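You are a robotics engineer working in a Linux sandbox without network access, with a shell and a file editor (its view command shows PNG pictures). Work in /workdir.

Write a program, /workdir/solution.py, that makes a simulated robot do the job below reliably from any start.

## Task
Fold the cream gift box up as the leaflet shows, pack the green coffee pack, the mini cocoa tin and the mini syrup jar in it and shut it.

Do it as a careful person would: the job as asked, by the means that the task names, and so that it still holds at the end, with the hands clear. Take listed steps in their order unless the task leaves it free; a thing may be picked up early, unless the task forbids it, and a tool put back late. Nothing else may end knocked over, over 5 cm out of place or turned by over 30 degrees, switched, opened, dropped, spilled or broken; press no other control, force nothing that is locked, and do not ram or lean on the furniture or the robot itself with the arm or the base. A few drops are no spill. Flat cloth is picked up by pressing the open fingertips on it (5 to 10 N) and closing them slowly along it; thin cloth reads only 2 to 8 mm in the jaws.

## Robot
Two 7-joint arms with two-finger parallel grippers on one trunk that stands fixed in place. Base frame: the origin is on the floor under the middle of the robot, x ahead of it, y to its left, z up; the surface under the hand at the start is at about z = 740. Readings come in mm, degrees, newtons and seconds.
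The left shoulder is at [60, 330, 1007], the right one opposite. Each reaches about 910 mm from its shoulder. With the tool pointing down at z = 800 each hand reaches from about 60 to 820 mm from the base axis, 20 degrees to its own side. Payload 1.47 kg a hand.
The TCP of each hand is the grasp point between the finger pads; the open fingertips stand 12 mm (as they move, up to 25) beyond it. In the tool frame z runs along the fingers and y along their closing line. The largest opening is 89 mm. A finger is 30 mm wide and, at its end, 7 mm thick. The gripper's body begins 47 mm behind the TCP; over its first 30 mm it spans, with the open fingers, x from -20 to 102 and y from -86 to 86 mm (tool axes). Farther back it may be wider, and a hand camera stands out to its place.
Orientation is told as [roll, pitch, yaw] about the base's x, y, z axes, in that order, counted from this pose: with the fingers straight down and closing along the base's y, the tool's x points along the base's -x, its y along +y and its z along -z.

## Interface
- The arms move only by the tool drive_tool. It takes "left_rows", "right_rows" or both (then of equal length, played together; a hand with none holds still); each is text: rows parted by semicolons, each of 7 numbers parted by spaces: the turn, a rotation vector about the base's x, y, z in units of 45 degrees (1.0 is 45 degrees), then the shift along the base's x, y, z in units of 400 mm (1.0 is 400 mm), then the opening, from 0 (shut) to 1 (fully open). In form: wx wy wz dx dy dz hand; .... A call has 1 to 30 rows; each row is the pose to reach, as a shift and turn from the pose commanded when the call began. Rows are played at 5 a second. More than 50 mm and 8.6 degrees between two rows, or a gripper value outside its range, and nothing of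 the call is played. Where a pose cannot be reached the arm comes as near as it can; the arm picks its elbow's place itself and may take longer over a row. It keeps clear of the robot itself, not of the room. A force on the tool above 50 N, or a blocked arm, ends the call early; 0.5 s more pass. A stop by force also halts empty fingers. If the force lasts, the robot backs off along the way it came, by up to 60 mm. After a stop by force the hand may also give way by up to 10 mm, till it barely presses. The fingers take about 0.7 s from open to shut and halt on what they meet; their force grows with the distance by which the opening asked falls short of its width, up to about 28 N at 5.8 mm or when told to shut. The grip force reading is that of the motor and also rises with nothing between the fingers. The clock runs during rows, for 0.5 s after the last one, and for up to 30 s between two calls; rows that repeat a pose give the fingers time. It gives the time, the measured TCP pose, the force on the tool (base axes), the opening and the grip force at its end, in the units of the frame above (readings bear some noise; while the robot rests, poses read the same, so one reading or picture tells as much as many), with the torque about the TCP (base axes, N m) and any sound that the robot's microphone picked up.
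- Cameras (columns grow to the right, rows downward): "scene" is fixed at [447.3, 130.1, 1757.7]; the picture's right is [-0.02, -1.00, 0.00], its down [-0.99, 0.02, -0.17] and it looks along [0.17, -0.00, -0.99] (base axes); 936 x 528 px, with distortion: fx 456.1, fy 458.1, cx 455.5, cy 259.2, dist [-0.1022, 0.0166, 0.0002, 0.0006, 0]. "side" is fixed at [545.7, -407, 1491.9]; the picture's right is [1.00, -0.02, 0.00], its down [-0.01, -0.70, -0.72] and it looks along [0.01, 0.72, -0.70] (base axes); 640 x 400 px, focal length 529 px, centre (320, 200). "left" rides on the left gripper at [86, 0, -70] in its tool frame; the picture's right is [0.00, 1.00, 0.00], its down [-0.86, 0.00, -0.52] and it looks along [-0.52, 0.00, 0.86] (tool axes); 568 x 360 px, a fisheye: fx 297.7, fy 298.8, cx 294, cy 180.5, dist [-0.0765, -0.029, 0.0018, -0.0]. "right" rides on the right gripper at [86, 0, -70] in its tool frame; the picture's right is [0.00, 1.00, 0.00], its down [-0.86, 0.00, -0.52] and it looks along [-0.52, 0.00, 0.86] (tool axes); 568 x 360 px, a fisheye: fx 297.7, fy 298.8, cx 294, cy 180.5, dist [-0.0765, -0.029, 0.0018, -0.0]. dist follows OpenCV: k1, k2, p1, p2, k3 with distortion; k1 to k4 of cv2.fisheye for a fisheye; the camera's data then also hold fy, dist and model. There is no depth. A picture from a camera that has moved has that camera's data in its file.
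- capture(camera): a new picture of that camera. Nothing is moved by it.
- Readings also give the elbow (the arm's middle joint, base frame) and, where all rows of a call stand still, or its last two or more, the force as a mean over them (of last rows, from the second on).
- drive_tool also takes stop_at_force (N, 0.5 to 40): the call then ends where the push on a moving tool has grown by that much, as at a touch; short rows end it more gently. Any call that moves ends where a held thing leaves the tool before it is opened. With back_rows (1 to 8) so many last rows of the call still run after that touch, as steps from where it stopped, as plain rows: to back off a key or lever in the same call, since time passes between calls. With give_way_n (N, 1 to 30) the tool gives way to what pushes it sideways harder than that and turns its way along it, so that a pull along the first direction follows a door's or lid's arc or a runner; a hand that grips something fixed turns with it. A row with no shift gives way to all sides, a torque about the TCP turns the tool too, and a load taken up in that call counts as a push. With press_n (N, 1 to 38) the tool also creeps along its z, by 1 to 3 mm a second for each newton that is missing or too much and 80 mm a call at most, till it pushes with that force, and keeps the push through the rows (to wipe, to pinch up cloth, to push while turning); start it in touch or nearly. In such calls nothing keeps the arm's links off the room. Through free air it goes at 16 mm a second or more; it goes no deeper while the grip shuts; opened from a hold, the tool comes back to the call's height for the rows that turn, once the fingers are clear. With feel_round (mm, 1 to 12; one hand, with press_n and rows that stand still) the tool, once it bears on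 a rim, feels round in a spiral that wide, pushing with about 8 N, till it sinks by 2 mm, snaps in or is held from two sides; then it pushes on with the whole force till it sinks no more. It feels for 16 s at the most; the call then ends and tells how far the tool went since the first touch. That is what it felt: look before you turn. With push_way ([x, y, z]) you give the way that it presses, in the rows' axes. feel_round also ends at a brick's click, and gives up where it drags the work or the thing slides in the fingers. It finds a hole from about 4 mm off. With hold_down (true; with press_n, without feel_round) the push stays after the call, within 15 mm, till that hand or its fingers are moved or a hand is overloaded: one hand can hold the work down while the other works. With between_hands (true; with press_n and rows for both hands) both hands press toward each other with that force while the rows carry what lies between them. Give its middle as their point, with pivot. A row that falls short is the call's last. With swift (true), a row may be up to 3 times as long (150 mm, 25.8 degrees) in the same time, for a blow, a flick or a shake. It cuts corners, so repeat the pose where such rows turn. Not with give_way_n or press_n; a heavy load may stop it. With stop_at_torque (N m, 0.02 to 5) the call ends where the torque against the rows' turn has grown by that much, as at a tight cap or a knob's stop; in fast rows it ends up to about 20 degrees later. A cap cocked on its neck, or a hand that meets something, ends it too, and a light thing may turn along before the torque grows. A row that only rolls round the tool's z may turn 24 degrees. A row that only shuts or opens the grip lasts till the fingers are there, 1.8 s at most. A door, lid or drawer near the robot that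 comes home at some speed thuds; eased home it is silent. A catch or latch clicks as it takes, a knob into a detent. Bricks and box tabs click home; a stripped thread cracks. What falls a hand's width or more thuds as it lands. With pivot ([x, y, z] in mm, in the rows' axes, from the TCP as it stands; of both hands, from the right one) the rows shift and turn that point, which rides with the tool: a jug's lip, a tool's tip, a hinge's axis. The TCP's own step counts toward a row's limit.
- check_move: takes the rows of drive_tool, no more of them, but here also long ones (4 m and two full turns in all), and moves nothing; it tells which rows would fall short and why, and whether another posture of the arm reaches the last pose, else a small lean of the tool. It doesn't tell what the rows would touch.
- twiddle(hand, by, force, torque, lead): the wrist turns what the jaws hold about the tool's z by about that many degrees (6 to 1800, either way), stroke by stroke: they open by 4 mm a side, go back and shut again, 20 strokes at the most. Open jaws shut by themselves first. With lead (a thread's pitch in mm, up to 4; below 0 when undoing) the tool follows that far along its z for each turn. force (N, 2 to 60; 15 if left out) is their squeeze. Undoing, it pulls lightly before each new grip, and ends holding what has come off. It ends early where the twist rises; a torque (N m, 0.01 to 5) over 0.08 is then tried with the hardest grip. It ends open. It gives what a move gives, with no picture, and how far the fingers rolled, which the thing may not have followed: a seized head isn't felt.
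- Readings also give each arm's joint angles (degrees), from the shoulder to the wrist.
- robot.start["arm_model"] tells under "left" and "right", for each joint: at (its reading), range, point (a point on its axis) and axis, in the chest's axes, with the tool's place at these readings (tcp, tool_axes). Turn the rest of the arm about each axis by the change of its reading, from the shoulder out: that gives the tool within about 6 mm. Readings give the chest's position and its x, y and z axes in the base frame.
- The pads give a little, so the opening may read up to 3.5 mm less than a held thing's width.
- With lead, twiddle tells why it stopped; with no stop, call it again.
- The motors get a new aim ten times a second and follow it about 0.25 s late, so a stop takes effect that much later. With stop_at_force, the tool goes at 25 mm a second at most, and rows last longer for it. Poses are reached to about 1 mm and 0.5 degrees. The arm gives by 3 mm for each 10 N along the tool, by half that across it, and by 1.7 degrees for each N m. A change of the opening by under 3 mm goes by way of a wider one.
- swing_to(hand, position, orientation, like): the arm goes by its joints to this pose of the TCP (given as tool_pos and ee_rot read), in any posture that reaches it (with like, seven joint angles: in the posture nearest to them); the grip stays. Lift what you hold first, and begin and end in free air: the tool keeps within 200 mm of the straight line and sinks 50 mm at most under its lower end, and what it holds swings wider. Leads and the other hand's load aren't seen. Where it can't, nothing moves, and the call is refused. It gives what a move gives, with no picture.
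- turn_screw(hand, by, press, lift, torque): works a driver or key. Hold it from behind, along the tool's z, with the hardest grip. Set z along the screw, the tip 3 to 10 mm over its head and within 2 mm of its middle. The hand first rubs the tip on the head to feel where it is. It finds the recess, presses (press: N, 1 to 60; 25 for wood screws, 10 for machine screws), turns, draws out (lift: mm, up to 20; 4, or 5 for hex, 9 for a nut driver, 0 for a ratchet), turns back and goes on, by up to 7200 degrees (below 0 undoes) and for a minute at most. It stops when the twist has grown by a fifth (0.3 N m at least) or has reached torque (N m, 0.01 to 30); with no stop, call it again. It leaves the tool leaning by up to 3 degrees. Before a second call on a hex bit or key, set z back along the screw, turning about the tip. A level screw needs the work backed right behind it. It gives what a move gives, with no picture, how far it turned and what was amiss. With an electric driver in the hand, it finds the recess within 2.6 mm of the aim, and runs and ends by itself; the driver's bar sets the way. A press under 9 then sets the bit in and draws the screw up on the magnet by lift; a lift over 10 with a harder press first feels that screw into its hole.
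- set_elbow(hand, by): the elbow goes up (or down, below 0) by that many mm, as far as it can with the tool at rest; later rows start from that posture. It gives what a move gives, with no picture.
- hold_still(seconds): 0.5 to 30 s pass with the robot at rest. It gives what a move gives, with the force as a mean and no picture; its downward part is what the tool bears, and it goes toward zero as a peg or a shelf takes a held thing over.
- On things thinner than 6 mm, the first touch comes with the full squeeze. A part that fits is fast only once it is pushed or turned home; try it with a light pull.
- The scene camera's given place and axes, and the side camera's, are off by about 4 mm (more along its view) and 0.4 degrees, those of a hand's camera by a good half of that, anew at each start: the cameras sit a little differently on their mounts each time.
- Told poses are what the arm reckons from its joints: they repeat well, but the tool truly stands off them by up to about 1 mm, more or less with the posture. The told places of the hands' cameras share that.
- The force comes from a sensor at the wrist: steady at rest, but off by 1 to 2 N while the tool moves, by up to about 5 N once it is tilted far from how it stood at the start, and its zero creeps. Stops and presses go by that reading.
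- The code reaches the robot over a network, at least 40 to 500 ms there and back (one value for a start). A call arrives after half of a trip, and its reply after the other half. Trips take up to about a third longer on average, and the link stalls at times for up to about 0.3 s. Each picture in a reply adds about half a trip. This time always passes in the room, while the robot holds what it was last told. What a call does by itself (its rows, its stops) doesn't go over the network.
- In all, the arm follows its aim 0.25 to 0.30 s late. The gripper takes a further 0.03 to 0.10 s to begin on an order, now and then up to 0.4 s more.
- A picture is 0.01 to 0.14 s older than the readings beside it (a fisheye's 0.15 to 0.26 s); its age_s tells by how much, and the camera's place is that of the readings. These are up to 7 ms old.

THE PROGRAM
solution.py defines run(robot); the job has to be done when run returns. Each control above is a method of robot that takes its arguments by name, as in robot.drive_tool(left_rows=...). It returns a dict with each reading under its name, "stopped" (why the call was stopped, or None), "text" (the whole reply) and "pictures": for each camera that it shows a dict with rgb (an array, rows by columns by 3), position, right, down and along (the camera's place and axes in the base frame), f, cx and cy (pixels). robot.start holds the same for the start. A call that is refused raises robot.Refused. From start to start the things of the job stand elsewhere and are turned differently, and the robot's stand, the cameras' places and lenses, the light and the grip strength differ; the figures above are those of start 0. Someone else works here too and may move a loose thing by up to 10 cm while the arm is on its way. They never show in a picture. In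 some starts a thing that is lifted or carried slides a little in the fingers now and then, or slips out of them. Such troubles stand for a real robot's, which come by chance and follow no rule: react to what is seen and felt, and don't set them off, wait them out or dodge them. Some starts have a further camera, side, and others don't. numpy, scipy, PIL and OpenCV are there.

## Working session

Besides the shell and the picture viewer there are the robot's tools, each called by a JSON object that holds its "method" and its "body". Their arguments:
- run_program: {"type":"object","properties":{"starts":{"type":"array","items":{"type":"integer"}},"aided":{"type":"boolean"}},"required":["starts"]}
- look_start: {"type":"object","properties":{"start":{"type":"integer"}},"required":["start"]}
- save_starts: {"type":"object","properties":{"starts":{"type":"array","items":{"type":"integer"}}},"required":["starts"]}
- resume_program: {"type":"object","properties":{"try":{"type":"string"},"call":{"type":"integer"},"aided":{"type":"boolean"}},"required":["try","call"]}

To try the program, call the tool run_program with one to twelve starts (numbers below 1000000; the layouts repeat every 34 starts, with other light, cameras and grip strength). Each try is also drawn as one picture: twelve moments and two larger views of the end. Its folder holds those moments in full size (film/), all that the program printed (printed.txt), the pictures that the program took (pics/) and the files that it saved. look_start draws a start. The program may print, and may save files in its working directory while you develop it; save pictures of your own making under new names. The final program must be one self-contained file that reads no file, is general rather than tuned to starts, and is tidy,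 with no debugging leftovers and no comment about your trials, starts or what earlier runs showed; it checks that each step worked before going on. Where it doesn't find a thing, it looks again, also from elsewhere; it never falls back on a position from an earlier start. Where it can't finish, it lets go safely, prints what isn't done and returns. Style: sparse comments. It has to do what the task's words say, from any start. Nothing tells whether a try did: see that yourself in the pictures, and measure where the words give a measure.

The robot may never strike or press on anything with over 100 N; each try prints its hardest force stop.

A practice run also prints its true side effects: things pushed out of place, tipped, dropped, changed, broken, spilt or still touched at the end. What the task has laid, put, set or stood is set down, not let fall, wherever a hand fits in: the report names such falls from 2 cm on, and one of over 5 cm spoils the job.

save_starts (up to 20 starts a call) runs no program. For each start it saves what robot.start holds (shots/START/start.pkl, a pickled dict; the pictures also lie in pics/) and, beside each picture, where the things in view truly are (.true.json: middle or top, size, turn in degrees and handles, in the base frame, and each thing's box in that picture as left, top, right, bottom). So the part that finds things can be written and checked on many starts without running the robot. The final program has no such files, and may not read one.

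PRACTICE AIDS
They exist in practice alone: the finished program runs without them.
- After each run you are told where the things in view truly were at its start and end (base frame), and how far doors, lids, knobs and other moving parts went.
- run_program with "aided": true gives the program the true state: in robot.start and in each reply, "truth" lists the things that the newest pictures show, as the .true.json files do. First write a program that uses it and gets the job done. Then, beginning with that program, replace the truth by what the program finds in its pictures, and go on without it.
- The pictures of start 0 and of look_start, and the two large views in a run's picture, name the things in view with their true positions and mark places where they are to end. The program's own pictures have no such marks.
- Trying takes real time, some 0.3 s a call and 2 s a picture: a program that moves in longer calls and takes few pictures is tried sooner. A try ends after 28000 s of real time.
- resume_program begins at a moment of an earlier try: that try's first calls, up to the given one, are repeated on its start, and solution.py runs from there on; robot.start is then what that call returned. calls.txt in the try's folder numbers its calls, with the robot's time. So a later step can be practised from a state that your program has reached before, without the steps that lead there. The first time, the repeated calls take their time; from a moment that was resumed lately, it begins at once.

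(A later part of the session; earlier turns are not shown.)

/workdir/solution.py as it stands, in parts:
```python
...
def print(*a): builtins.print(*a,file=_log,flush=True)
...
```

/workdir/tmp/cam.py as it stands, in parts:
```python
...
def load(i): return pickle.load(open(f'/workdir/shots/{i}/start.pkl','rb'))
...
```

View /workdir/runs/046_start8/film.png

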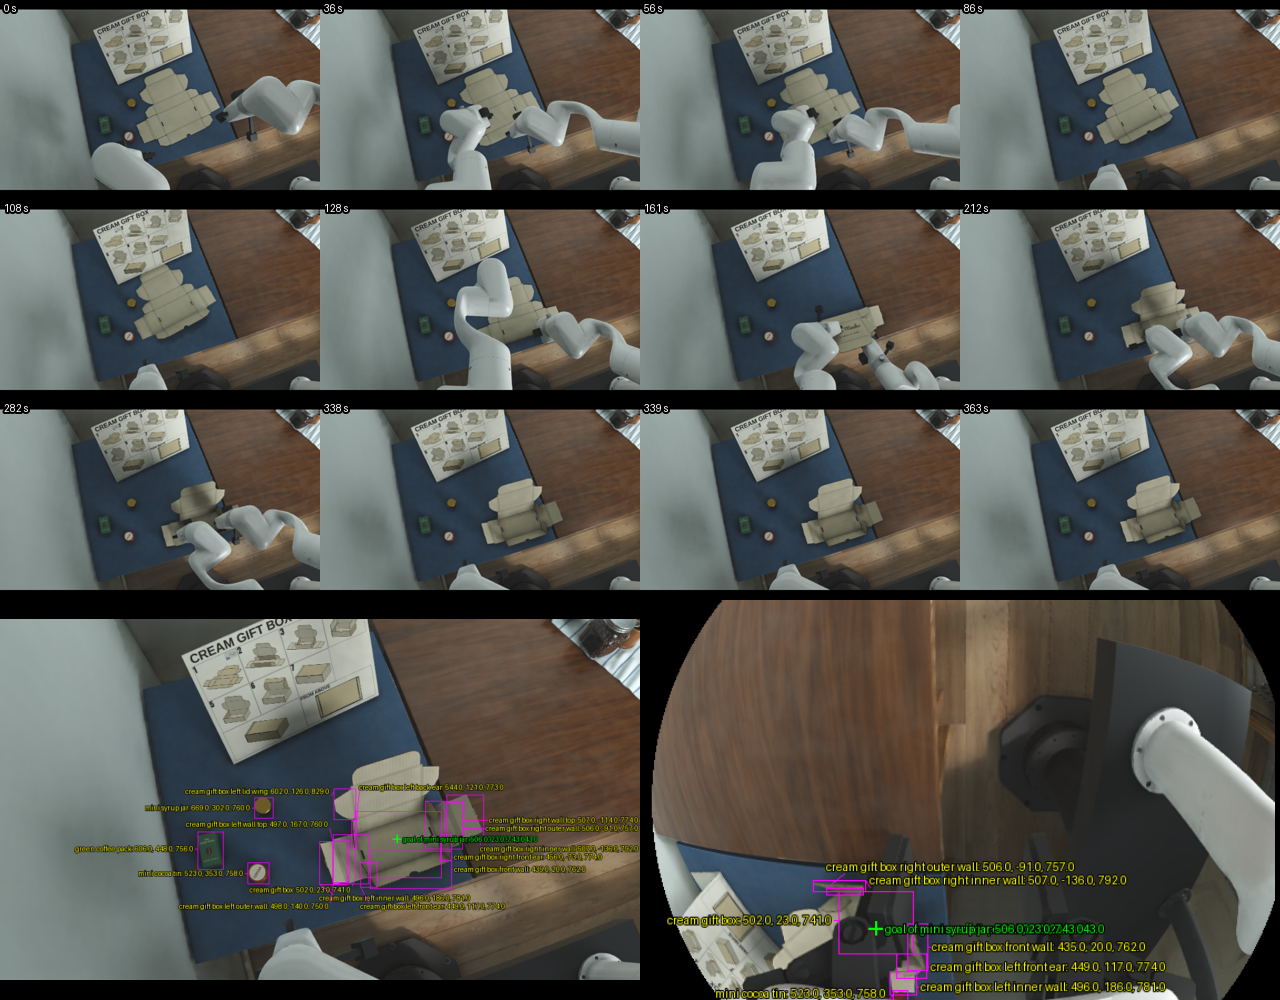

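```bash
cd /workdir; ls runs; cut -c1-200 runs/028_start0/log.txt | tail -40; for r in 029 030 031 032 033; do echo; echo $r; cut -c1-200 runs/${r}_start0/log.txt | tail -45; done
```

```text
003_start0
004_start0
005_start0
006_start0
007_start0
008_start20
009_start0
010_start0
011_start0
012_start0
013_start0
014_start0
015_start0
016_start0
017_start0
018_start0
019_start0
020_start0
021_start0
022_start0
023_start0
024_start0
025_start0
026_start0
027_start0
028_start0
029_start0
030_start0
031_start0
032_start0
033_start0
034_start0
035_start0
036_start0
037_start0
038_start0
039_start0
040_start0
041_start0
042_start0
043_start0
044_start0
045_start1
045_start8
046_start1
046_start8
   ! call 0  {'taken': ''}
   swing left [ -2. -11.  22. 129.  39.  76.  10.] [ -2. -11.  22. 129.  39.  76.  10.] 70.9
   enter left 61
pinned c11 t81 F[-2.9  0.1 29.2] gap0.0 F=89 box[465, -14, 742] 0 t1
tipped c12 t84 F[-2.7  1.6 -3.8] gap2.9 F=2 B=88 box[516, -14, 793] 0 t88
   ! call 13  {'taken': ''}
tipped c14 t85 F[ 3.7  0.4 -1.8] gap2.9 F=48 B=40 box[478, -14, 776] 0 t41
lowered c17 t90 F[0.3 1.  2.1] gap2.9 F=89 B=37 box[466, -14, 742] 0 t1
   ! call 18  {'taken': ''}
push60 c19 t93 F[-0.1 -0.3  0.5] gap0.0 F=89 B=59 lid=3 box[465, -14, 742] 0 t1
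   ! call 20  {'taken': ''}
push115 c21 t96 F[ 0.7 -0.3  1.5] gap0.0 F=45 B=114 lid=6 box[465, -15, 742] 0 t0
   ! call 22  {'taken': ''}
push125 c23 t97 F[ 0.  -0.2  1.8] gap0.0 F=46 B=124 lid=6 box[465, -14, 743] 0 t1
push133 c24 t98 F[ 0.1 -0.6  1.5] gap0.0 F=46 B=132 lid=6 box[465, -14, 743] 0 t1
push138 c25 t99 F[ 1.9 -0.3  3.2] gap0.0 F=46 B=136 lid=7 box[464, -14, 743] 0 t1
push143 c26 t100 F[ 5.4 -0.6  8.5] gap0.0 F=45 B=138 lid=6 tuck=-4 Lbe=-3 box[463, -14, 742] 0 t0
push148 c27 t100 F[ 7.5  1.  18.7] gap0.0 F=45 B=140 lid=2 tuck=-4 Lbe=-7 box[463, -14, 741] 0 t0
   ! call 28  {'taken': ''}
released c29 t104 F[-0.9  0.   0.5] gap0.0 F=44 B=74 Lbe~-7 box[465, -15, 742] 0 t0
front up c30 t107 F[-0.6 -0.1  2.1] gap2.9 F=90 B=70 Lbe~-7 box[464, -15, 742] 0 t0
   ! call 31  {'taken': ''}

029
   ! call 0  {'taken': ''}
   swing left [-82. -47.  65. 137.  81. 107. 139.] [-79. -43.  65. 137.  79. 103. 139.] 112.3
   enter left 20
rear80 c4 t118 F[-0.9  0.4  0.4] gap0.0 F=89 B~70 Lbe=79 box[465, -14, 742] 0 t0
   ! call 5  {'taken': ''}
rear140 c6 t119 F[-1.4  0.4  0.6] gap0.0 F=89 B=70 Lbe=136 box[466, -15, 742] 0 t0
   ! call 7  {'taken': ''}
rear rest c8 t122 F[-1.1  0.   0.8] gap0.0 F=89 B=66 Lbe~136 box[465, -14, 742] 0 t0
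front140 c9 t126 F[-0.7  0.7  0.7] gap0.0 F=89 B=67 Lfe=141 Lbe=69 box[465, -15, 742] 0 t0
   ! call 10  {'taken': ''}
front rest c11 t128 F[-1.1 -0.5  0.3] gap0.0 F=89 B=67 Lfe=71 Lbe~69 box[465, -14, 742] 0 t0
under c13 t131 F[-1.  -0.1  0.4] gap0.0 F=63 B~67 Lfe=71 Lbe=69 box[471, -15, 765] 0 t27
   ! call 14  {'taken': ''}
lowered c15 t133 F[-1.5  0.3 -0.1] gap0.0 F=89 B=67 Lfe=71 Lbe=69 Lo=12 Lt=6 Li=6 box[466, -15, 742] 0 t0
risen c16 t135 F[-0.8 -0.3  0.3] gap0.0 F=89 B~67 Lfe=71 Lbe=69 Lo=3 Lt=24 box[465, -15, 742] 0 t0
   ! call 17  {'taken': ''}
   ! call 18  {'taken': ''}
over c19 t137 F[-0.2  0.   0.2] gap10.4 F=89 B~67 Lfe=71 Lbe=69 Lo=3 Lt=24 box[466, -15, 742] 0 t0
over c20 t138 F[-0.3  0.1  0.4] gap19.7 F=89 B~67 Lfe=71 Lbe=69 Lo=3 Lt=24 box[466, -15, 742] 0 t0
over c21 t139 F[0.  0.1 0.5] gap28.1 F=89 B~67 Lfe=71 Lbe=69 Lo=3 Lt=24 box[466, -15, 742] 0 t0
over c22 t140 F[0.2 0.1 0.2] gap36.5 F=89 B~67 Lfe=71 Lbe=69 Lo=3 Lt=24 box[466, -15, 742] 0 t0
over c23 t141 F[0.1 0.2 0.2] gap36.5 F=89 B~67 Lfe=71 Lbe=69 Lo=3 Lt=24 box[466, -15, 742] 0 t0
   ! call 24  {'taken': ''}
down c25 t142 F[ 0.  -0.1  0.1] gap36.5 F=89 B=67 Lfe=71 Lbe=69 Lo=3 Lt=24 box[466, -15, 742] 0 t0
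down c26 t143 F[0.1 0.  0.1] gap36.5 F=89 B=67 Lfe=77 Lbe=69 Lo=3 Lt=24 box[466, -15, 742] 0 t0
down c27 t144 F[0.2 0.2 0.2] gap36.5 F=89 B=67 Lfe=77 Lbe=69 Lo=3 Lt=24 box[466, -15, 742] 0 t0
   ! call 28  {'taken': ''}
shut c29 t145 F[0.1 0.4 0.3] gap26.1 F=89 B=67 Lfe=84 Lbe=69 Lo=3 Lt=24 box[466, -15, 742] 0 t0
shut c30 t146 F[0.  0.3 0.4] gap17.7 F=89 B=67 Lfe=85 Lbe=69 Lo=3 Lt=24 box[466, -15, 742] 0 t0
shut c31 t147 F[-0.1  0.2  0.1] gap12.5 F=89 B=67 Lfe=85 Lbe=69 Lo=3 Lt=24 box[466, -15, 742] 0 t0
shut c32 t148 F[ 0.   0.1 -0.1] gap8.4 F=89 B=67 Lfe=85 Lbe=69 Lo=3 Lt=24 box[466, -15, 742] 0 t0
shut c33 t150 F[ 0.4 -2.6  0. ] gap3.2 F=89 B=67 Lfe=89 Lbe=69 Lo=3 Lt=24 box[466, -14, 742] 0 t0
   ! call 34  {'taken': ''}

030
   ! call 0  {'taken': ''}
   swing left [-82. -47.  65. 137.  81. 107. 139.] [-79. -43.  65. 137.  79. 103. 139.] 112.3
   enter left 20
rear80 c4 t118 F[-0.9  0.5  0.2] gap0.0 F=89 B~70 Lbe=79 box[466, -14, 742] 0 t0
   ! call 5  {'taken': ''}
rear140 c6 t119 F[-1.2  0.3  0.7] gap0.0 F=89 B=70 Lbe=137 box[466, -15, 742] 0 t0
   ! call 7  {'taken': ''}
rear rest c8 t122 F[-1.  -0.1  0.6] gap0.0 F=89 B=66 Lbe~137 box[465, -14, 742] 0 t0
front140 c9 t126 F[-0.7  0.6  0.6] gap0.0 F=89 B=66 Lfe=141 Lbe=69 box[465, -15, 742] 0 t0
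   ! call 10  {'taken': ''}
front rest c11 t128 F[-1.1 -0.3  0.4] gap0.0 F=89 B=66 Lfe=71 Lbe~69 box[465, -14, 742] 0 t0
under c13 t131 F[-1.  -0.1  0.4] gap0.0 F=63 B~66 Lfe=71 Lbe=69 box[471, -15, 765] 0 t27
   ! call 14  {'taken': ''}
lowered c15 t133 F[-1.3  0.2 -0.1] gap0.0 F=89 B=66 Lfe=71 Lbe=69 Lo=12 Lt=6 Li=6 box[466, -15, 742] 0 t0
risen c16 t135 F[-0.9 -0.2  0.3] gap0.0 F=89 B~66 Lfe=71 Lbe=69 Lo=5 Lt=35 box[465, -15, 742] 0 t0
   ! call 17  {'taken': ''}
   ! call 18  {'taken': ''}
over c19 t137 F[-0.3  0.2  0.3] gap10.4 F=89 B~66 Lfe=71 Lbe=69 Lo=5 Lt=35 box[465, -15, 742] 0 t0
over c20 t138 F[-0.3  0.1  0.3] gap19.7 F=89 B~66 Lfe=71 Lbe=69 Lo=5 Lt=35 box[465, -15, 742] 0 t0
over c21 t139 F[-0.1  0.   0.5] gap28.1 F=89 B~66 Lfe=71 Lbe=69 Lo=5 Lt=35 box[465, -15, 742] 0 t0
over c22 t140 F[0.1 0.1 0.3] gap36.5 F=89 B~66 Lfe=71 Lbe=69 Lo=5 Lt=35 box[465, -15, 742] 0 t0
over c23 t141 F[ 0.1  0.  -0.1] gap36.5 F=89 B~66 Lfe=71 Lbe=69 Lo=5 Lt=35 box[465, -15, 742] 0 t0
   ! call 24  {'taken': ''}
down c25 t142 F[ 0.  -0.1  0.2] gap36.5 F=89 B=66 Lfe=71 Lbe=69 Lo=5 Lt=35 box[465, -15, 742] 0 t0
down c26 t143 F[0.1 0.1 0.2] gap36.5 F=89 B=67 Lfe=78 Lbe=69 Lo=5 Lt=35 box[465, -15, 742] 0 t0
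down c27 t144 F[0.4 0.1 0.3] gap36.5 F=89 B=67 Lfe=77 Lbe=69 Lo=5 Lt=35 box[465, -15, 742] 0 t0
   ! call 28  {'taken': ''}
shut c29 t145 F[0.2 0.3 0.2] gap26.1 F=89 B=67 Lfe=85 Lbe=69 Lo=5 Lt=35 box[465, -15, 742] 0 t0
shut c30 t146 F[-0.1  0.4  0.3] gap17.7 F=89 B=67 Lfe=86 Lbe=69 Lo=5 Lt=35 box[465, -15, 742] 0 t0
shut c31 t148 F[0.1 0.1 0.1] gap12.5 F=89 B=67 Lfe=85 Lbe=69 Lo=5 Lt=35 box[465, -15, 742] 0 t0
shut c32 t149 F[0.1 0.1 0.2] gap8.4 F=89 B=67 Lfe=85 Lbe=69 Lo=5 Lt=35 box[465, -15, 742] 0 t0
shut c33 t150 F[ 0.2 -2.7  0. ] gap3.2 F=89 B=67 Lfe=90 Lbe=69 Lo=5 Lt=35 box[465, -14, 742] 0 t0
   ! call 34  {'taken': ''}

031
   ! call 0  {'taken': ''}
   swing left [-82. -47.  65. 137.  81. 107. 139.] [-79. -43.  65. 137.  79. 103. 139.] 112.3
   enter left 20
rear80 c4 t118 F[-1.   0.5  0.6] gap0.0 F=89 B~70 Lbe=79 box[466, -14, 742] 0 t0
   ! call 5  {'taken': ''}
rear140 c6 t119 F[-1.5  0.4  0.9] gap0.0 F=89 B=68 Lbe=149 box[466, -15, 742] 0 t0
   ! call 7  {'taken': ''}
rear rest c8 t123 F[-1.1 -0.2  0.5] gap0.0 F=89 B=65 Lbe~149 box[465, -14, 742] 0 t0
front140 c9 t126 F[-0.4  0.4  0.4] gap0.0 F=89 B=66 Lfe=154 Lbe=75 box[465, -14, 742] 0 t0
   ! call 10  {'taken': ''}
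front rest c11 t129 F[-0.9 -0.2  0.4] gap0.0 F=89 B=66 Lfe=79 Lbe~75 box[465, -14, 742] 0 t0
under c13 t132 F[-1.3  0.   0.6] gap0.0 F=63 B~66 Lfe=79 Lbe=75 box[471, -15, 765] 0 t27
   ! call 14  {'taken': ''}
lowered c15 t134 F[-1.   0.1 -0.1] gap0.0 F=63 B~66 Lfe=79 Lbe=75 Lo=11 Lt=6 Li=6 box[466, -15, 742] 0 t0
45 c16 t135 F[-1.3  0.1 -0.5] gap0.0 F=63 B~66 Lfe=79 Lbe=75 Lo=39 Lt=8 Li=7 box[466, -15, 742] 0 t0
75 c17 t137 F[-0.4  1.1  0.2] gap0.0 F=63 B~66 Lfe=79 Lbe=80 Lo=70 Lt=6 Li=6 box[466, -15, 742] 0 t0
risen c18 t139 F[-0.1  1.   0.5] gap0.0 F=90 B~66 Lfe=89 Lbe=87 Lo=86 Lt=5 Li=4 box[465, -16, 742] 0 t0
   ! call 19  {'taken': ''}
   ! call 20  {'taken': ''}
over c21 t140 F[-0.9  1.3  0.7] gap9.3 F=89 B~66 Lfe=90 Lbe=91 Lo=90 Lt=12 Li=10 box[466, -16, 742] 0 t0
over c22 t141 F[-0.3  1.3  2.7] gap19.7 F=90 B~66 Lfe=90 Lbe=92 Lo=90 Lt=29 Li=14 box[466, -16, 742] 0 t0
over c23 t142 F[0.3 0.1 3.2] gap28.1 F=90 B~66 Lfe=90 Lbe=95 Lo=90 Lt=48 Li=13 box[465, -16, 741] 0 t0
over c24 t143 F[-0.3 -0.5  3.7] gap36.0 F=90 B~66 Lfe=89 Lbe=97 Lo=89 Lt=64 Li=19 box[465, -16, 741] 0 t0
over c25 t144 F[0.  0.  3.2] gap36.0 F=90 B~66 Lfe=89 Lbe=96 Lo=88 Lt=68 Li=26 box[465, -16, 741] 0 t0
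   ! call 26  {'taken': ''}
down c27 t145 F[-0.5 -0.2  5. ] gap36.5 F=90 B=65 Lfe=90 Lbe=98 Lo=90 Lt=57 Li=57 box[465, -16, 741] 0 t0
down c28 t146 F[ 0.2 -1.   4.2] gap36.5 F=90 B=65 Lfe=89 Lbe=92 Lo=90 Lt=48 Li=86 box[465, -15, 741] 0 t0
down c29 t147 F[-1.  -2.6  6.8] gap36.8 F=90 B=65 Lfe=89 Lbe=88 Lo=88 Lt=45 Li=99 box[465, -15, 741] 0 t0
   ! call 30  {'taken': ''}
shut c31 t149 F[-1.1 -1.9  5.2] gap29.6 F=90 B=65 Lfe=89 Lbe=89 Lo=89 Lt=40 Li=107 box[465, -14, 741] 0 t0
shut c32 t150 F[-0.4 -5.8  4.1] gap28.4 F=90 B=65 Lfe=89 Lbe=89 Lo=89 Lt=38 Li=110 box[465, -14, 741] 0 t0
shut c33 t151 F[-0.7 -8.3  6. ] gap28.4 F=90 B=65 Lfe=89 Lbe=89 Lo=89 Lt=37 Li=111 box[465, -12, 742] 0 t0
shut c34 t152 F[-0.9 -9.9  6. ] gap28.4 F=90 B=65 Lfe=89 Lbe=89 Lo=89 Lt=36 Li=111 box[465, -11, 742] 0 t0
shut c35 t153 F[-0.9 -9.9  6.1] gap28.4 F=90 B=65 Lfe=89 Lbe=89 Lo=89 Lt=36 Li=111 box[465, -11, 742] 0 t0
   ! call 36  {'taken': ''}

032
   ! call 0  {'taken': ''}
   swing left [ -87.  -57.   64.  135.   82.  115. -132.] [ -83.  -51.   64.  136.   79.  109. -131.] 111.8
   enter left 66
rear c4 t118 F[-1.4  0.2  0.8] gap0.0 F=89 B=70 Lbe=147 box[466, -15, 742] 0 t0
   ! call 5  {'taken': ''}
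front c7 t124 F[0.1 0.2 0.8] gap0.0 F=89 B=67 Lfe=155 Lbe=75 box[465, -14, 742] 0 t0
under c11 t130 F[-1.  -0.2  0.6] gap0.0 F=58 B~67 Lfe=79 Lbe=75 box[474, -14, 769] 0 t32
   ! call 12  {'taken': ''}
lowered c13 t132 F[-0.8  0.2  0.5] gap0.0 F=58 B~67 Lfe=79 Lbe=75 Lo=11 Lt=6 Li=5 box[466, -14, 742] 0 t1
risen c14 t135 F[-0.8  0.7  0.4] gap0.0 F=58 B~67 Lfe=86 Lbe=86 Lo=83 Lt=7 Li=6 box[466, -14, 742] 0 t0
rest c16 t140 F[-0.7  0.1  0.6] gap0.0 F=90 B=66 Lfe=84 Lbe~86 Lo=36 box[466, -15, 742] 0 t0
   ! call 17  {'taken': ''}
   enter left 12
took 2.9
handed c22 t151 F[0.  0.  1.5] gap2.9 F=89 B=66 Lfe=84 Lbe=75 Lo=36 box[465, -15, 742] 0 t0
   swing right [ -67.  -27.   54.  136.   63.   88. -128.] [ -61.  -23.   49.  136.   60.   85. -127.] 158.7
   enter right 75
rear c26 t165 F[-1.  -1.4  1. ] gap0.0 F=89 B=68 Lfe=83 Lbe=75 Lo=36 Rbe=149 box[465, -15, 742] 0 t0
   ! call 27  {'taken': ''}
front c29 t172 F[ 0.3 -1.1  0.6] gap0.0 F=89 B~66 Lfe=83 Lbe=75 Lo=36 Rfe=153 Rbe=76 box[465, -15, 742] 0 t0
under c33 t178 F[-0.3 -0.4  0.5] gap0.0 F=59 B=67 Lfe=79 Lbe=75 Lo=36 Rfe=77 Rbe~76 box[473, -15, 769] 0 t31
   ! call 34  {'taken': ''}
lowered c35 t180 F[-0.6 -0.8  0.6] gap0.0 F=58 B~67 Lfe=79 Lbe=75 Lo=36 Rfe=77 Rbe=76 Ro=11 Rt=6 Ri=5 box[466, -16, 742] 0 t0
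risen c36 t183 F[-0.8 -1.1  0.2] gap0.0 F=58 B~67 Lfe=79 Lbe=75 Lo=36 Rfe=86 Rbe=86 Ro=84 Rt=8 Ri=7 box[465, -16, 742] 0 t0
rest c38 t188 F[-0.2  0.1  0.7] gap0.0 F=89 B=66 Lfe=83 Lbe=75 Lo=35 Rfe=83 Rbe~86 Ro=36 box[465, -17, 742] 0 t0
   ! call 39  {'taken': ''}
   swing right [ -17.  -14.   42.  128.    7.   55. -158.] [ -14.  -14.   40.  128.    6.   54. -157.] 191.2
   enter right 42
astride c43 t195 F[-0.7  0.2  0.2] gap29.9 F=89 B~66 Lfe=84 Lbe=75 Lo=35 Rfe=84 Rbe=76 Ro=36 box[465, -16, 742] 0 t0
   ! call 44  {'taken': ''}
pinched c47 t198 F[-0.4 -0.9  1. ] gap3.2 F=90 B~66 Lfe=84 Lbe=75 Lo=35 Rfe=91 Rbe=91 Ro=36 box[465, -16, 741] 0 t0
   ! call 48  {'taken': ''}
   ! call 50  {'taken': ''}
drag [  3.8 -89.3  25.8] c50 t200 F[-2.8 -3.  14.5] gap3.2 F=90 B~66 Lfe=84 Lbe=75 Lo=35 Rfe=93 Rbe=93 Ro=36 box[465, -16, 741] 0 t0
   ! call 52  {'taken': ''}
drag [  4.  -86.8  25.3] c52 t201 F[-3.5 -2.8 25.2] gap3.5 F=90 B~66 Lfe=85 Lbe=75 Lo=35 Rfe=96 Rbe=96 Ro=36 box[465, -16, 741] 0 t0
   ! call 54  {'taken': ''}
drag [  3.  -89.   18.3] c54 t202 F[-2.4 -4.  24.8] gap3.2 F=91 B~66 Lfe=86 Lbe=75 Lo=35 Rfe=93 Rbe=92 Ro=36 box[465, -16, 741] 0 t0
   ! call 56  {'taken': ''}
drag [  2.2 -88.6  14. ] c56 t204 F[-3.7 -5.4 24.4] gap3.2 F=91 B~66 Lfe=86 Lbe=75 Lo=35 Rfe=92 Rbe=92 Ro=36 box[464, -16, 741] 0 t0
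   ! call 58  {'taken': ''}
drag [  1.6 -88.8   9.7] c58 t205 F[-3.6 -5.4 24.8] gap3.2 F=92 B~66 Lfe=86 Lbe=76 Lo=32 Rfe=92 Rbe=92 Ro=36 box[464, -16, 741] 0 t0
   ! call 59  {'taken': ''}

033
rise c13 t220 F[-0.4  0.   0. ] gap0.0 F~91 B~86 Lfe=88 Lbe~75 Lo=60 Lt=2 Li=2 Rfe=90 Rbe=90 Ro=36 box[463, -14, 742] 0 t0
rise c14 t221 F[-0.2  0.3  0.1] gap0.0 F~91 B~86 Lfe=88 Lbe~75 Lo=75 Lt=3 Li=3 Rfe=90 Rbe=90 Ro=36 box[463, -14, 742] 0 t0
rise c15 t222 F[-0.6  0.5  0.2] gap0.0 F~91 B~86 Lfe=89 Lbe=89 Lo=88 Lt=4 Li=4 Rfe=90 Rbe=90 Ro=36 box[462, -14, 742] 0 t0
   ! call 16  {'taken': ''}
over c17 t223 F[0.1 2.2 0.1] gap9.6 F~91 B~86 Lfe=90 Lbe=90 Lo=90 Lt=13 Li=11 Rfe=90 Rbe=90 Ro=36 box[462, -14, 742] 0 t1
over c18 t224 F[-0.3  1.4  1.8] gap19.7 F~91 B~86 Lfe=90 Lbe=90 Lo=90 Lt=31 Li=13 Rfe=90 Rbe=90 Ro=36 box[462, -15, 741] 0 t0
over c19 t225 F[ 0.1 -0.5  2.7] gap28.7 F~91 B~86 Lfe=90 Lbe=90 Lo=90 Lt=53 Li=13 Rfe=90 Rbe=90 Ro=36 box[462, -15, 741] 0 t0
over c20 t226 F[-0.8 -0.3  1.9] gap35.7 F~91 B~86 Lfe=89 Lbe=89 Lo=88 Lt=76 Li=12 Rfe=90 Rbe=90 Ro=36 box[462, -15, 741] 0 t0
over c21 t227 F[-0.5 -0.3  1.8] gap35.7 F~91 B~86 Lfe=89 Lbe=89 Lo=88 Lt=84 Li=11 Rfe=90 Rbe=90 Ro=36 box[462, -15, 741] 0 t0
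down c22 t228 F[-1.7 -0.8  2.9] gap36.0 F~91 B~86 Lfe=89 Lbe=89 Lo=88 Lt=98 Li=16 Rfe=90 Rbe=90 Ro=36 box[462, -15, 741] 0 t0
down c23 t229 F[-0.1 -0.8  2.6] gap36.0 F~91 B~86 Lfe=89 Lbe=90 Lo=88 Lt=98 Li=36 Rfe=90 Rbe=90 Ro=36 box[462, -15, 741] 0 t0
down c24 t230 F[ 0.2 -1.4  1.5] gap36.0 F~91 B~86 Lfe=89 Lbe=90 Lo=88 Lt=98 Li=48 Rfe=90 Rbe=90 Ro=35 box[462, -14, 741] 0 t0
   ! call 25  {'taken': ''}
   ! call 26  {'taken': ''}
shut c27 t231 F[ 0.2 -2.6 -0.2] gap28.1 F~91 B~86 Lfe=89 Lbe=90 Lo=89 Lt=98 Li=54 Rfe=90 Rbe=90 Ro=35 box[462, -14, 741] 0 t0
shut c28 t232 F[ 0.1 -0.4 -0.2] gap22.9 F~91 B~86 Lfe=89 Lbe=89 Lo=89 Lt=97 Li=62 Rfe=90 Rbe=90 Ro=35 box[462, -14, 742] 0 t0
shut c29 t234 F[-0.7  2.5  2.4] gap15.7 F~91 B~86 Lfe=89 Lbe=89 Lo=89 Lt=76 Li=95 Rfe=90 Rbe=90 Ro=34 box[462, -14, 741] 0 t0
shut c30 t236 F[-0.2  3.5  1.6] gap9.9 F~91 B~86 Lfe=90 Lbe=90 Lo=90 Lt=79 Li=100 Rfe=90 Rbe=90 Ro=34 box[462, -15, 741] 0 t0
   ! call 31  {'heard': 'click'}
shut c31 t242 F[-0.6  3.4  2. ] gap9.6 F~91 B~86 Lfe=90 Lbe=90 Lo=90 Lt=80 Li=100 Rfe=90 Rbe=90 Ro=34 box[462, -15, 741] 0 t0
   ! call 32  {'taken': ''}
   ! call 35  {'taken': ''}
free c35 t245 F[ 0.8 -0.1  2.7] gap9.6 F=82 B~86 Lfe=89 Lbe=89 Lo=90 Lt=80 Li=100 Rfe=77 Rbe=77 Ro~21 box[463, -17, 741] 0 t0
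   swing right [  76.  -56.  -66.  140.  -27.   55. -154.] [  76.  -55.  -66.  140.  -27.   55. -154.] 249.6
   enter right 50
rise c39 t253 F[-0.4 -0.1  0.7] gap0.0 F=82 B=86 Lfe=89 Lbe=89 Lo=90 Lt=80 Li=100 Rfe~77 Rbe~77 Ro=29 box[463, -17, 741] 0 t0
rise c40 t254 F[-0.2  0.   0. ] gap0.0 F=82 B=86 Lfe=89 Lbe=89 Lo=90 Lt=80 Li=100 Rfe~77 Rbe~77 Ro=32 box[463, -17, 741] 0 t0
rise c41 t255 F[-0.4 -0.3  0.6] gap0.0 F=82 B~86 Lfe=89 Lbe=89 Lo=90 Lt=80 Li=100 Rfe=79 Rbe~77 Ro=46 Rt=2 Ri=2 box[463, -17, 742] 0 t0
rise c42 t256 F[-0.2 -0.9  0.3] gap0.0 F~82 B~86 Lfe=89 Lbe=89 Lo=90 Lt=80 Li=100 Rfe=83 Rbe~77 Ro=60 Rt=2 Ri=2 box[463, -17, 741] 0 t0
rise c43 t257 F[-0.4 -0.1  0.6] gap0.0 F~82 B~86 Lfe=89 Lbe=89 Lo=90 Lt=80 Li=100 Rfe=86 Rbe~77 Ro=74 Rt=3 Ri=3 box[463, -17, 741] 0 t0
rise c44 t258 F[-0.5 -0.4  0. ] gap0.0 F~82 B~86 Lfe=89 Lbe=89 Lo=90 Lt=80 Li=100 Rfe=89 Rbe~77 Ro=87 Rt=4 Ri=4 box[463, -17, 742] 0 t0
   ! call 45  {'taken': ''}
over c46 t259 F[-0.2 -2.   0.1] gap9.9 F~82 B~86 Lfe=90 Lbe=90 Lo=90 Lt=80 Li=100 Rfe=90 Rbe~77 Ro=90 Rt=13 Ri=10 box[462, -17, 743] 0 t1
over c47 t260 F[ 0.2 -1.   1.7] gap20.3 F~82 B~86 Lfe=90 Lbe=90 Lo=90 Lt=80 Li=100 Rfe=90 Rbe=90 Ro=90 Rt=28 Ri=13 box[462, -16, 741] 0 t0
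over c48 t261 F[-0.4 -0.4  2.6] gap27.5 F~82 B~86 Lfe=89 Lbe=90 Lo=90 Lt=80 Li=100 Rfe=90 Rbe=90 Ro=90 Rt=55 Ri=12 box[462, -16, 741] 0 t0
over c49 t262 F[-1.2  0.7  2.7] gap36.0 F~82 B~86 Lfe=89 Lbe=89 Lo=90 Lt=80 Li=100 Rfe=90 Rbe=90 Ro=90 Rt=77 Ri=10 box[462, -17, 741] 0 t0
over c50 t263 F[-0.7  0.4  2.8] gap36.0 F~82 B~86 Lfe=89 Lbe=89 Lo=90 Lt=80 Li=100 Rfe=90 Rbe=90 Ro=90 Rt=83 Ri=12 box[462, -17, 741] 0 t0
down c51 t264 F[-1.9  1.   2.7] gap36.0 F~82 B~86 Lfe=89 Lbe=89 Lo=90 Lt=80 Li=100 Rfe=90 Rbe=90 Ro=90 Rt=87 Ri=35 box[463, -17, 741] 0 t0
down c52 t265 F[-0.3  1.2  2.8] gap36.0 F~82 B~86 Lfe=89 Lbe=89 Lo=90 Lt=80 Li=100 Rfe=89 Rbe=89 Ro=90 Rt=88 Ri=50 box[463, -17, 741] 0 t0
down c53 t266 F[-1.1  1.2  1.6] gap36.0 F~82 B~86 Lfe=89 Lbe=89 Lo=90 Lt=80 Li=100 Rfe=89 Rbe=89 Ro=90 Rt=88 Ri=62 box[463, -17, 741] 0 t0
   ! call 54  {'taken': ''}
   ! call 55  {'taken': ''}
shut c56 t267 F[-0.7  2.   0.6] gap28.4 F~82 B~86 Lfe=89 Lbe=89 Lo=90 Lt=80 Li=100 Rfe=89 Rbe=89 Ro=89 Rt=88 Ri=67 box[463, -18, 741] 0 t0
shut c57 t268 F[-0.1  1.1  0.7] gap21.2 F~82 B~86 Lfe=89 Lbe=89 Lo=90 Lt=80 Li=100 Rfe=89 Rbe=89 Ro=89 Rt=88 Ri=75 box[463, -18, 742] 0 t0
   ! call 58 stopped in row 3 (right hand): the held thing left the tool; the commanded pose is now the {}
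```

```bash
cd /workdir; sed -n '1,3p;136,146p' runs/046_start8/calls.txt | cut -c1-200; tail -2 runs/046_start8/calls.txt | cut -c1-200; ls runs/046_start8 runs/046_start8/pics | head -40; head -3 runs/044_start0/calls.txt | cut -c1-200; wc -l runs/044_start0/calls.txt; sed -n 220,400p dev_ctx4/steps.py | head -60
```

```text
1 1.1 s drive_tool
2 6.3 s swing_to
3 7.7 s drive_tool
136 250.1 s drive_tool
137 252.0 s drive_tool
138 252.1 s capture
139 252.2 s capture
140 256.1 s drive_tool
141 258.9 s drive_tool
142 260.6 s drive_tool
143 261.6 s drive_tool
144 262.8 s drive_tool
145 264.0 s drive_tool
146 265.2 s drive_tool
197 359.4 s drive_tool
198 362.7 s drive_tool
runs/046_start8:
calls.txt
film
film.png
joints.txt
log.txt
pics
printed.txt
solution.py

runs/046_start8/pics:
000_left.json
000_left.png
000_right.json
000_right.png
000_scene.json
000_scene.png
000_side.json
000_side.png
005_scene.json
005_scene.png
010_left.json
010_left.png
013_left.json
013_left.png
019_scene.json
019_scene.png
020_left.json
020_left.png
030_scene.json
030_scene.png
031_left.json
031_left.png
060_scene.json
060_scene.png
061_left.json
061_left.png
062_scene.json
062_scene.png
063_left.json
1 1.9 s drive_tool
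2 3.8 s swing_to
3 7.1 s drive_tool
389 runs/044_start0/calls.txt

    def inner(v, w, lean, gap, u=-12):
        return box.at([u, side * v, w], leaning(side, -X, lean, 8), gap, tip(gap, 0, -side * (gap / 2 + 3)))

    def astride(gap):
        return box.at([-4, side * (EAR_HINGE - .25 * max(gap - 10, 0)), 18], leaning(side, -X, 0, 8), gap)

    rise = [heel(*k) for k in ((25, 130, 30), (30, 105, 32), (45, 96, 34), (60, 96, 32), (75, 96, 28), (88, 96, 25))]
    over = [inner(90 - r * sin(a) + 5 * cos(a), 54 + r * cos(a), lean, gap) for a, r, lean, gap in
            ((20, 38, 20, 10), (40, 35, 15, 20), (60, 31, 10, 28), (80, 28, 5, 36), (90, 27, 0, 36))]
    rig.enter(h, rise + over + [astride(36)])
    for p in rise:
        rig.go(h, p, step=14)
        st(rig,'rise',h)
    snap(rig,h,h+'r1')
    for p in over:
        rig.go(h, p, step=10)
        st(rig,'over',h)
    for w in (42, 30, 18):
        rig.go(h, inner(63, w, 0, 36, -4), step=10)
        st(rig,'down',h)
    snap(rig,h,h+'r2'); snap(rig,'side',h+'r3')
    for gap in (28, 20, 14, 10, 0):
        rig.go(h, astride(gap), astride(gap), step=4)
        st(rig,'shut',h)
    snap(rig,h,h+'r4')


LID_HINGE = np.array([HALF_DEPTH + HEIGHT * cos(85), 0, CARD / 2 + HEIGHT * sin(85)])


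def lid_frame(box, opening):
    """x from the hinge along the lid, z out of its inner face."""
    return box.sub(LID_HINGE, rot(Y, opening - 180))


def stand_off(R, normal):
    """How far the shut fingers stand out from their tip's middle along a direction."""
    return max(normal @ R @ p for x in (-1, 1) for y in (-1, 1) for p in ([15 * x, 6 * y, 0], [8 * x, 13 * y, -10]))


def tuck_frame(box, angle):
    return lid_frame(box, 95).sub([LID, 0, 0], rot(Y, -angle))


def hold_tuck(rig, box, side):
    h = HAND[side]
    astride = tuck_frame(box, 58).at([9, -side * 40, 0], tool(-X, side * Y), 32)
    rig.enter(h, [backed(astride, 60), astride])
    rig.go(h, astride, step=25)
    print('held', rig.grip(h, 0))
    rig.move(h, -3 * Z)
    st(rig,'held',h)


def hold_side(rig, box, side):
    h = HAND[side]
    astride = box.at([-12, side * EAR_HINGE, 38], leaning(side, -X, 0, 16), 24)
    rig.enter(h, [backed(astride, 50), astride])
    rig.go(h, astride, step=25)
```

```bash
cd /workdir; for r in 025 026 027; do echo $r; cut -c1-170 runs/${r}_start0/log.txt | grep -v "taken" | tail -22; done; sed -n '/^def run/,$p' runs/027_start0/solution.py | head -50
```

```text
025
pinned c9 t79 F[-0.5 -0.9 27.2] gap0.0 F=89 box[465, -14, 742] 0 t1
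tipped c10 t81 F[-2.1  0.7 -0.6] gap2.9 F=50 B=39 box[477, -14, 775] 0 t40
tipped c11 t83 F[-2.8  1.5 -1.3] gap2.9 F=21 B=69 box[498, -14, 790] 0 t69
tipped c13 t84 F[0.6 0.2 0.1] gap2.9 F=55 B=35 box[475, -14, 771] 0 t35
lowered c16 t88 F[0.3 0.5 2.5] gap2.9 F=90 B=28 box[465, -14, 742] 0 t0
   ! call 18  {'left hand out of reach, approached as far as the arm can': 'row 2 (row 2: the arm is stretched; short by 17.0 mm and 0.0 degrees)'}
026
   ! call 1 stopped in row 8 (left hand): the arm was blocked; the commanded pose is now the measured  {'the left forearm leant on something, up to 16 N': ''}
027
[-31.4  10.3  37.2 132.4  43.4  44.   63.4]
[-32.   9.  37. 132.  43.  45.  64.] [-32.   9.  37. 132.  44.  45.  64.] 89.0 89.0 [150.0, 347.8, 1290.0] [ 150.4  348.5 1290. ]
[-31.  14.  38. 127.  39.  47.  56.] [-33.  15.  41. 127.  38.  47.  56.] 79.0 74.0 [174.0, 364.1, 1280.1] [ 174.3  364.  1279.8]
[-29.  20.  39. 121.  33.  50.  48.] [-31.  20.  41. 121.  32.  50.  49.] 70.0 65.0 [196.8, 372.9, 1268.1] [ 197.3  372.8 1267.6]
   ! call 4 stopped in row 2 (left hand): the arm was blocked; the commanded pose is now the measured  {'the left forearm leant on something, up to 18 N': ''}
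def run(robot):
    rig=Rig(Spy(robot)); rig.wall,rig.leaflet=500,800
    B=box=Frame.flat(465,-16,0)
    rig.cmd['right']=front_grip(B,-60,90,-1,0)
    h='left'
    pin = pin_pose(box, 73, 50, rot(Y, 22) @ rot(X, -28) @ tool(-Z, X))
    now=rig.cmd[h]; q=rig.joints(h); print(q)
    others=rig.arm['right'].spheres(rig.joints('right'))
    for pose in dense([now]+rig.arch(h,now,backed(pin,60),120),45,16):
        q=rig.arm[h].ik(q,*pose[:2])[0]
        rig.go(h,pose)
        print(q.round(),rig.joints(h).round(),rig.room(h,q,others).round(),rig.room(h,rig.joints(h),others).round(),rig.reply['left_elbow'],rig.arm[h].spheres(rig.joints(h))[2])
```

```bash
cd /workdir; for r in 023 024; do echo $r; cut -c1-170 runs/${r}_start0/log.txt | grep -v "taken" | tail -32; done; sed -n '/^def run/,$p' runs/024_start0/solution.py | head -50; python3 - <<'E'
import pickle
L=pickle.load(open('/workdir/tmp/layouts.pkl','rb'))
for i in range(34):
    l=L[i]; print(i,[round(v) for v in l['box']],[round(v) for v in l['edges']],[round(v) for v in l['leaflet']] if l['leaflet'] is not None else None)
E
```

```text
023
up [ 0.7 -0.3  0.8] {'Lback ear': 1.1, 'Lfront ear': -8.7, 'front wall': 72.0, 'Rinner wall': 6.7, 'Rwall top': 7.6, 'Router wall': 84.3, 'Rfront ear': 87.3}[[579.0, 111.
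{'Lback ear': 1.1, 'Lfront ear': -8.7, 'front wall': 72.0, 'Rinner wall': 6.7, 'Rwall top': 7.6, 'Router wall': 84.3, 'Rfront ear': 87.3}[[579.0, 111.0, 741.0], -73.0, 0]
top40 [ 0.5 -1.   2.7] {'Lback ear': 1.1, 'Lfront ear': -8.7, 'front wall': 71.2, 'Rinner wall': 11.5, 'Rwall top': 14.0, 'Router wall': 98.4, 'Rfront ear': 120.9}[[579.0
top95 [-0.1  1.1  5.4] {'Lback ear': 1.1, 'Lfront ear': -8.7, 'front wall': 67.1, 'Rinner wall': 9.2, 'Rwall top': 66.8, 'Router wall': 103.7, 'Rfront ear': 137.5}[[579.0
{'Lback ear': 1.1, 'Lfront ear': -8.7, 'front wall': 67.0, 'Rinner wall': 9.1, 'Rwall top': 66.8, 'Router wall': 103.7, 'Rfront ear': 137.3}[[579.0, 111.0, 741.0], -73.0,
rest {'Lback ear': 1.1, 'Lfront ear': -8.7, 'front wall': 66.5, 'Rinner wall': 1.4, 'Rwall top': 31.6, 'Router wall': 103.7, 'Rfront ear': 137.3}[[579.0, 111.0, 741.0], -
{'Lback ear': 1.1, 'Lfront ear': -8.7, 'front wall': 66.5, 'Rinner wall': 1.4, 'Rwall top': 31.6, 'Router wall': 103.7, 'Rfront ear': 137.3}[[579.0, 111.0, 741.0], -73.0,
024
   swing right [  85.  -37.  -58.  130.  -32.   74. -137.] [  84.  -36.  -57.  131.  -31.   73. -138.] 3.8
   ! call 4 stopped in row 19 (right hand): the force on the tool changed by as much as was asked; the {}
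brown [ 560.2 -229.5  740.8]
   swing right [  69.  -23.  -33.  134.  -13.   66. -134.] [  67.  -22.  -31.  134.  -13.   66. -134.] 15.8
entered c8 t18  box[500, 100, 741] 1 t0
   swing left [-32. -21.  36. 137.  52.  69.  70.] [-30. -20.  35. 136.  51.  68.  71.] 21.8
pin c18 t31 F[-2.   0.4 29.7] gap0.0  box[500, 100, 741] 1 t0
lifted c31 t47 F[-4.8  0.2 -0.5] gap26.1 F=83 box[503, 99, 741] 3 t0
rest c32 t48 F=40 box[503, 99, 741] 3 t0
   swing right [ -9. -43.  51. 161.  20.  13. 113.] [ -9. -44.  52. 161.  22.  13. 112.] 55.1
2.9
pinch c37 t60 F[ 0.4 -2.   0. ] gap2.9 F=45 box[503, 100, 741] 3 t0
upright c40 t64 F[ 0.4 -0.4  2.1] gap2.9 F=89 box[503, 102, 743] 3 t1
carried c41 t67 F[0.1 0.4 0.8] gap2.9 F=89 box[465, -14, 742] 0 t0
0.38526536600000005
def run(robot):
    rig=Rig(Spy(robot)); rig.wall,rig.leaflet=500,800
    B=truebox(); t0=time.process_time()
    p=WORLD.at([560,-230,790],DOWN,0); rig.enter('right',[p]); rig.go('right',shifted(p,-Z*90),step=3,stop_at_force=5); print('brown',rig.point('right',tip(0))); rig.move('right',Z*60)
    lift=Lift(B.sub([-102.4,-36,0]),51,26)
    rig.enter('right',lift.path(80)); st(rig,'entered')
    pin=pin_pose(B,10,10,rot(X,-35)@tool(-Z,Y))
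    rig.enter('left',[backed(pin,60),pin]); rig.go('left',pin); rig.press('left',30); st(rig,'pin','left')
    lift.run(rig,'right',7,85); st(rig,'lifted','right')
    rig.go('right',lift.pose(-1,10,45,20),lift.pose(-1,-15,70,20)); st(rig,'rest')
    B=truebox()
    path=[backed(front_grip(B,-60,45,-1,40),60),front_grip(B,-60,45,-1,40),front_grip(B,-60,90,-1,0)]
    rig.enter('right',path,clear=110); rig.go('right',path[1]); print(rig.grip('right',0)); st(rig,'pinch','right')
    rig.go('left',backed(rig.cmd['left'],15),step=5); rig.go('left',backed(rig.cmd['left'],100))
    rig.go('right',*[front_grip(B,-60,a,-1,0) for a in(60,75,90)],turn=5); st(rig,'upright','right')
    G=Frame.flat(375+90,-156+140,0)
    rig.go('right',front_grip(G,-60,90,-1,0),step=15); st(rig,'carried','right')
    snap(rig,'right','a'); snap(rig,'scene','b'); print(time.process_time()-t0)
0 [500, 100, 1] [372, -174, 487] [838, 144, 8]
1 [570, 143, -26] [423, -117, 532] [863, 233, -12]
2 [682, 93, -170] [423, -172, 483] [880, 133, 2]
3 [607, 103, -70] [419, -120, 539] [884, 194, -9]
4 [466, 243, 9] [320, -72, 586] [756, 196, 5]
5 [494, -12, -58] [273, -170, 485] [736, 244, -3]
6 [467, 122, -177] [220, -117, 539] [632, 176, -7]
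7 [573, 47, 38] [423, -122, 539] [886, 201, -2]
8 [552, 104, 9] [370, -118, 540] [820, 137, 10]
9 [592, 122, 29] [464, -117, 539] [890, 249, 10]
10 [538, 111, -11] [367, -116, 537] [792, 122, 8]
11 [490, 14, -128] [318, -173, 491] [729, 120, 4]
12 [653, 137, 165] [373, -115, 531] [825, 268, -9]
13 [594, 99, -155] [419, -170, 488] [841, 78, 6]
14 [550, 213, -33] [371, -67, 586] [834, 197, 0]
15 [579, 92, 4] [421, -172, 487] [867, 110, 0]
16 [517, 154, 18] [371, -68, 584] [841, 254, 2]
17 [502, 100, 6] [420, -167, 489] [872, 188, -9]
18 [376, 193, 21] [268, -171, 493] [737, 110, 4]
19 [580, 211, -8] [421, -70, 586] [846, 329, -5]
20 [489, 233, 20] [371, -19, 639] [818, 285, -4]
21 [601, 145, 118] [420, -124, 537] [890, 210, 6]
22 [419, 63, 1] [270, -177, 488] [747, 223, -7]
23 [515, 46, -9] [370, -168, 487] [762, 196, 19]
24 [402, 100, -4] [317, -168, 491] [752, 121, 3]
25 [472, 62, 4] [370, -168, 484] [620, -119, 0]
26 [480, 58, 23] [371, -175, 492] [844, 129, -10]
27 [516, 137, 5] [372, -121, 532] [816, 309, -7]
28 [604, 92, -32] [470, -122, 539] [940, 198, 10]
29 [615, 163, -35] [418, -73, 589] [890, 365, -9]
30 [513, 142, -4] [319, -72, 587] [772, 294, 1]
31 [402, 175, -1] [219, -121, 535] [655, 149, -9]
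32 [581, 76, 23] [416, -120, 542] [834, 108, 6]
33 [498, 186, -21] [371, -117, 538] [783, 107, 3]
```

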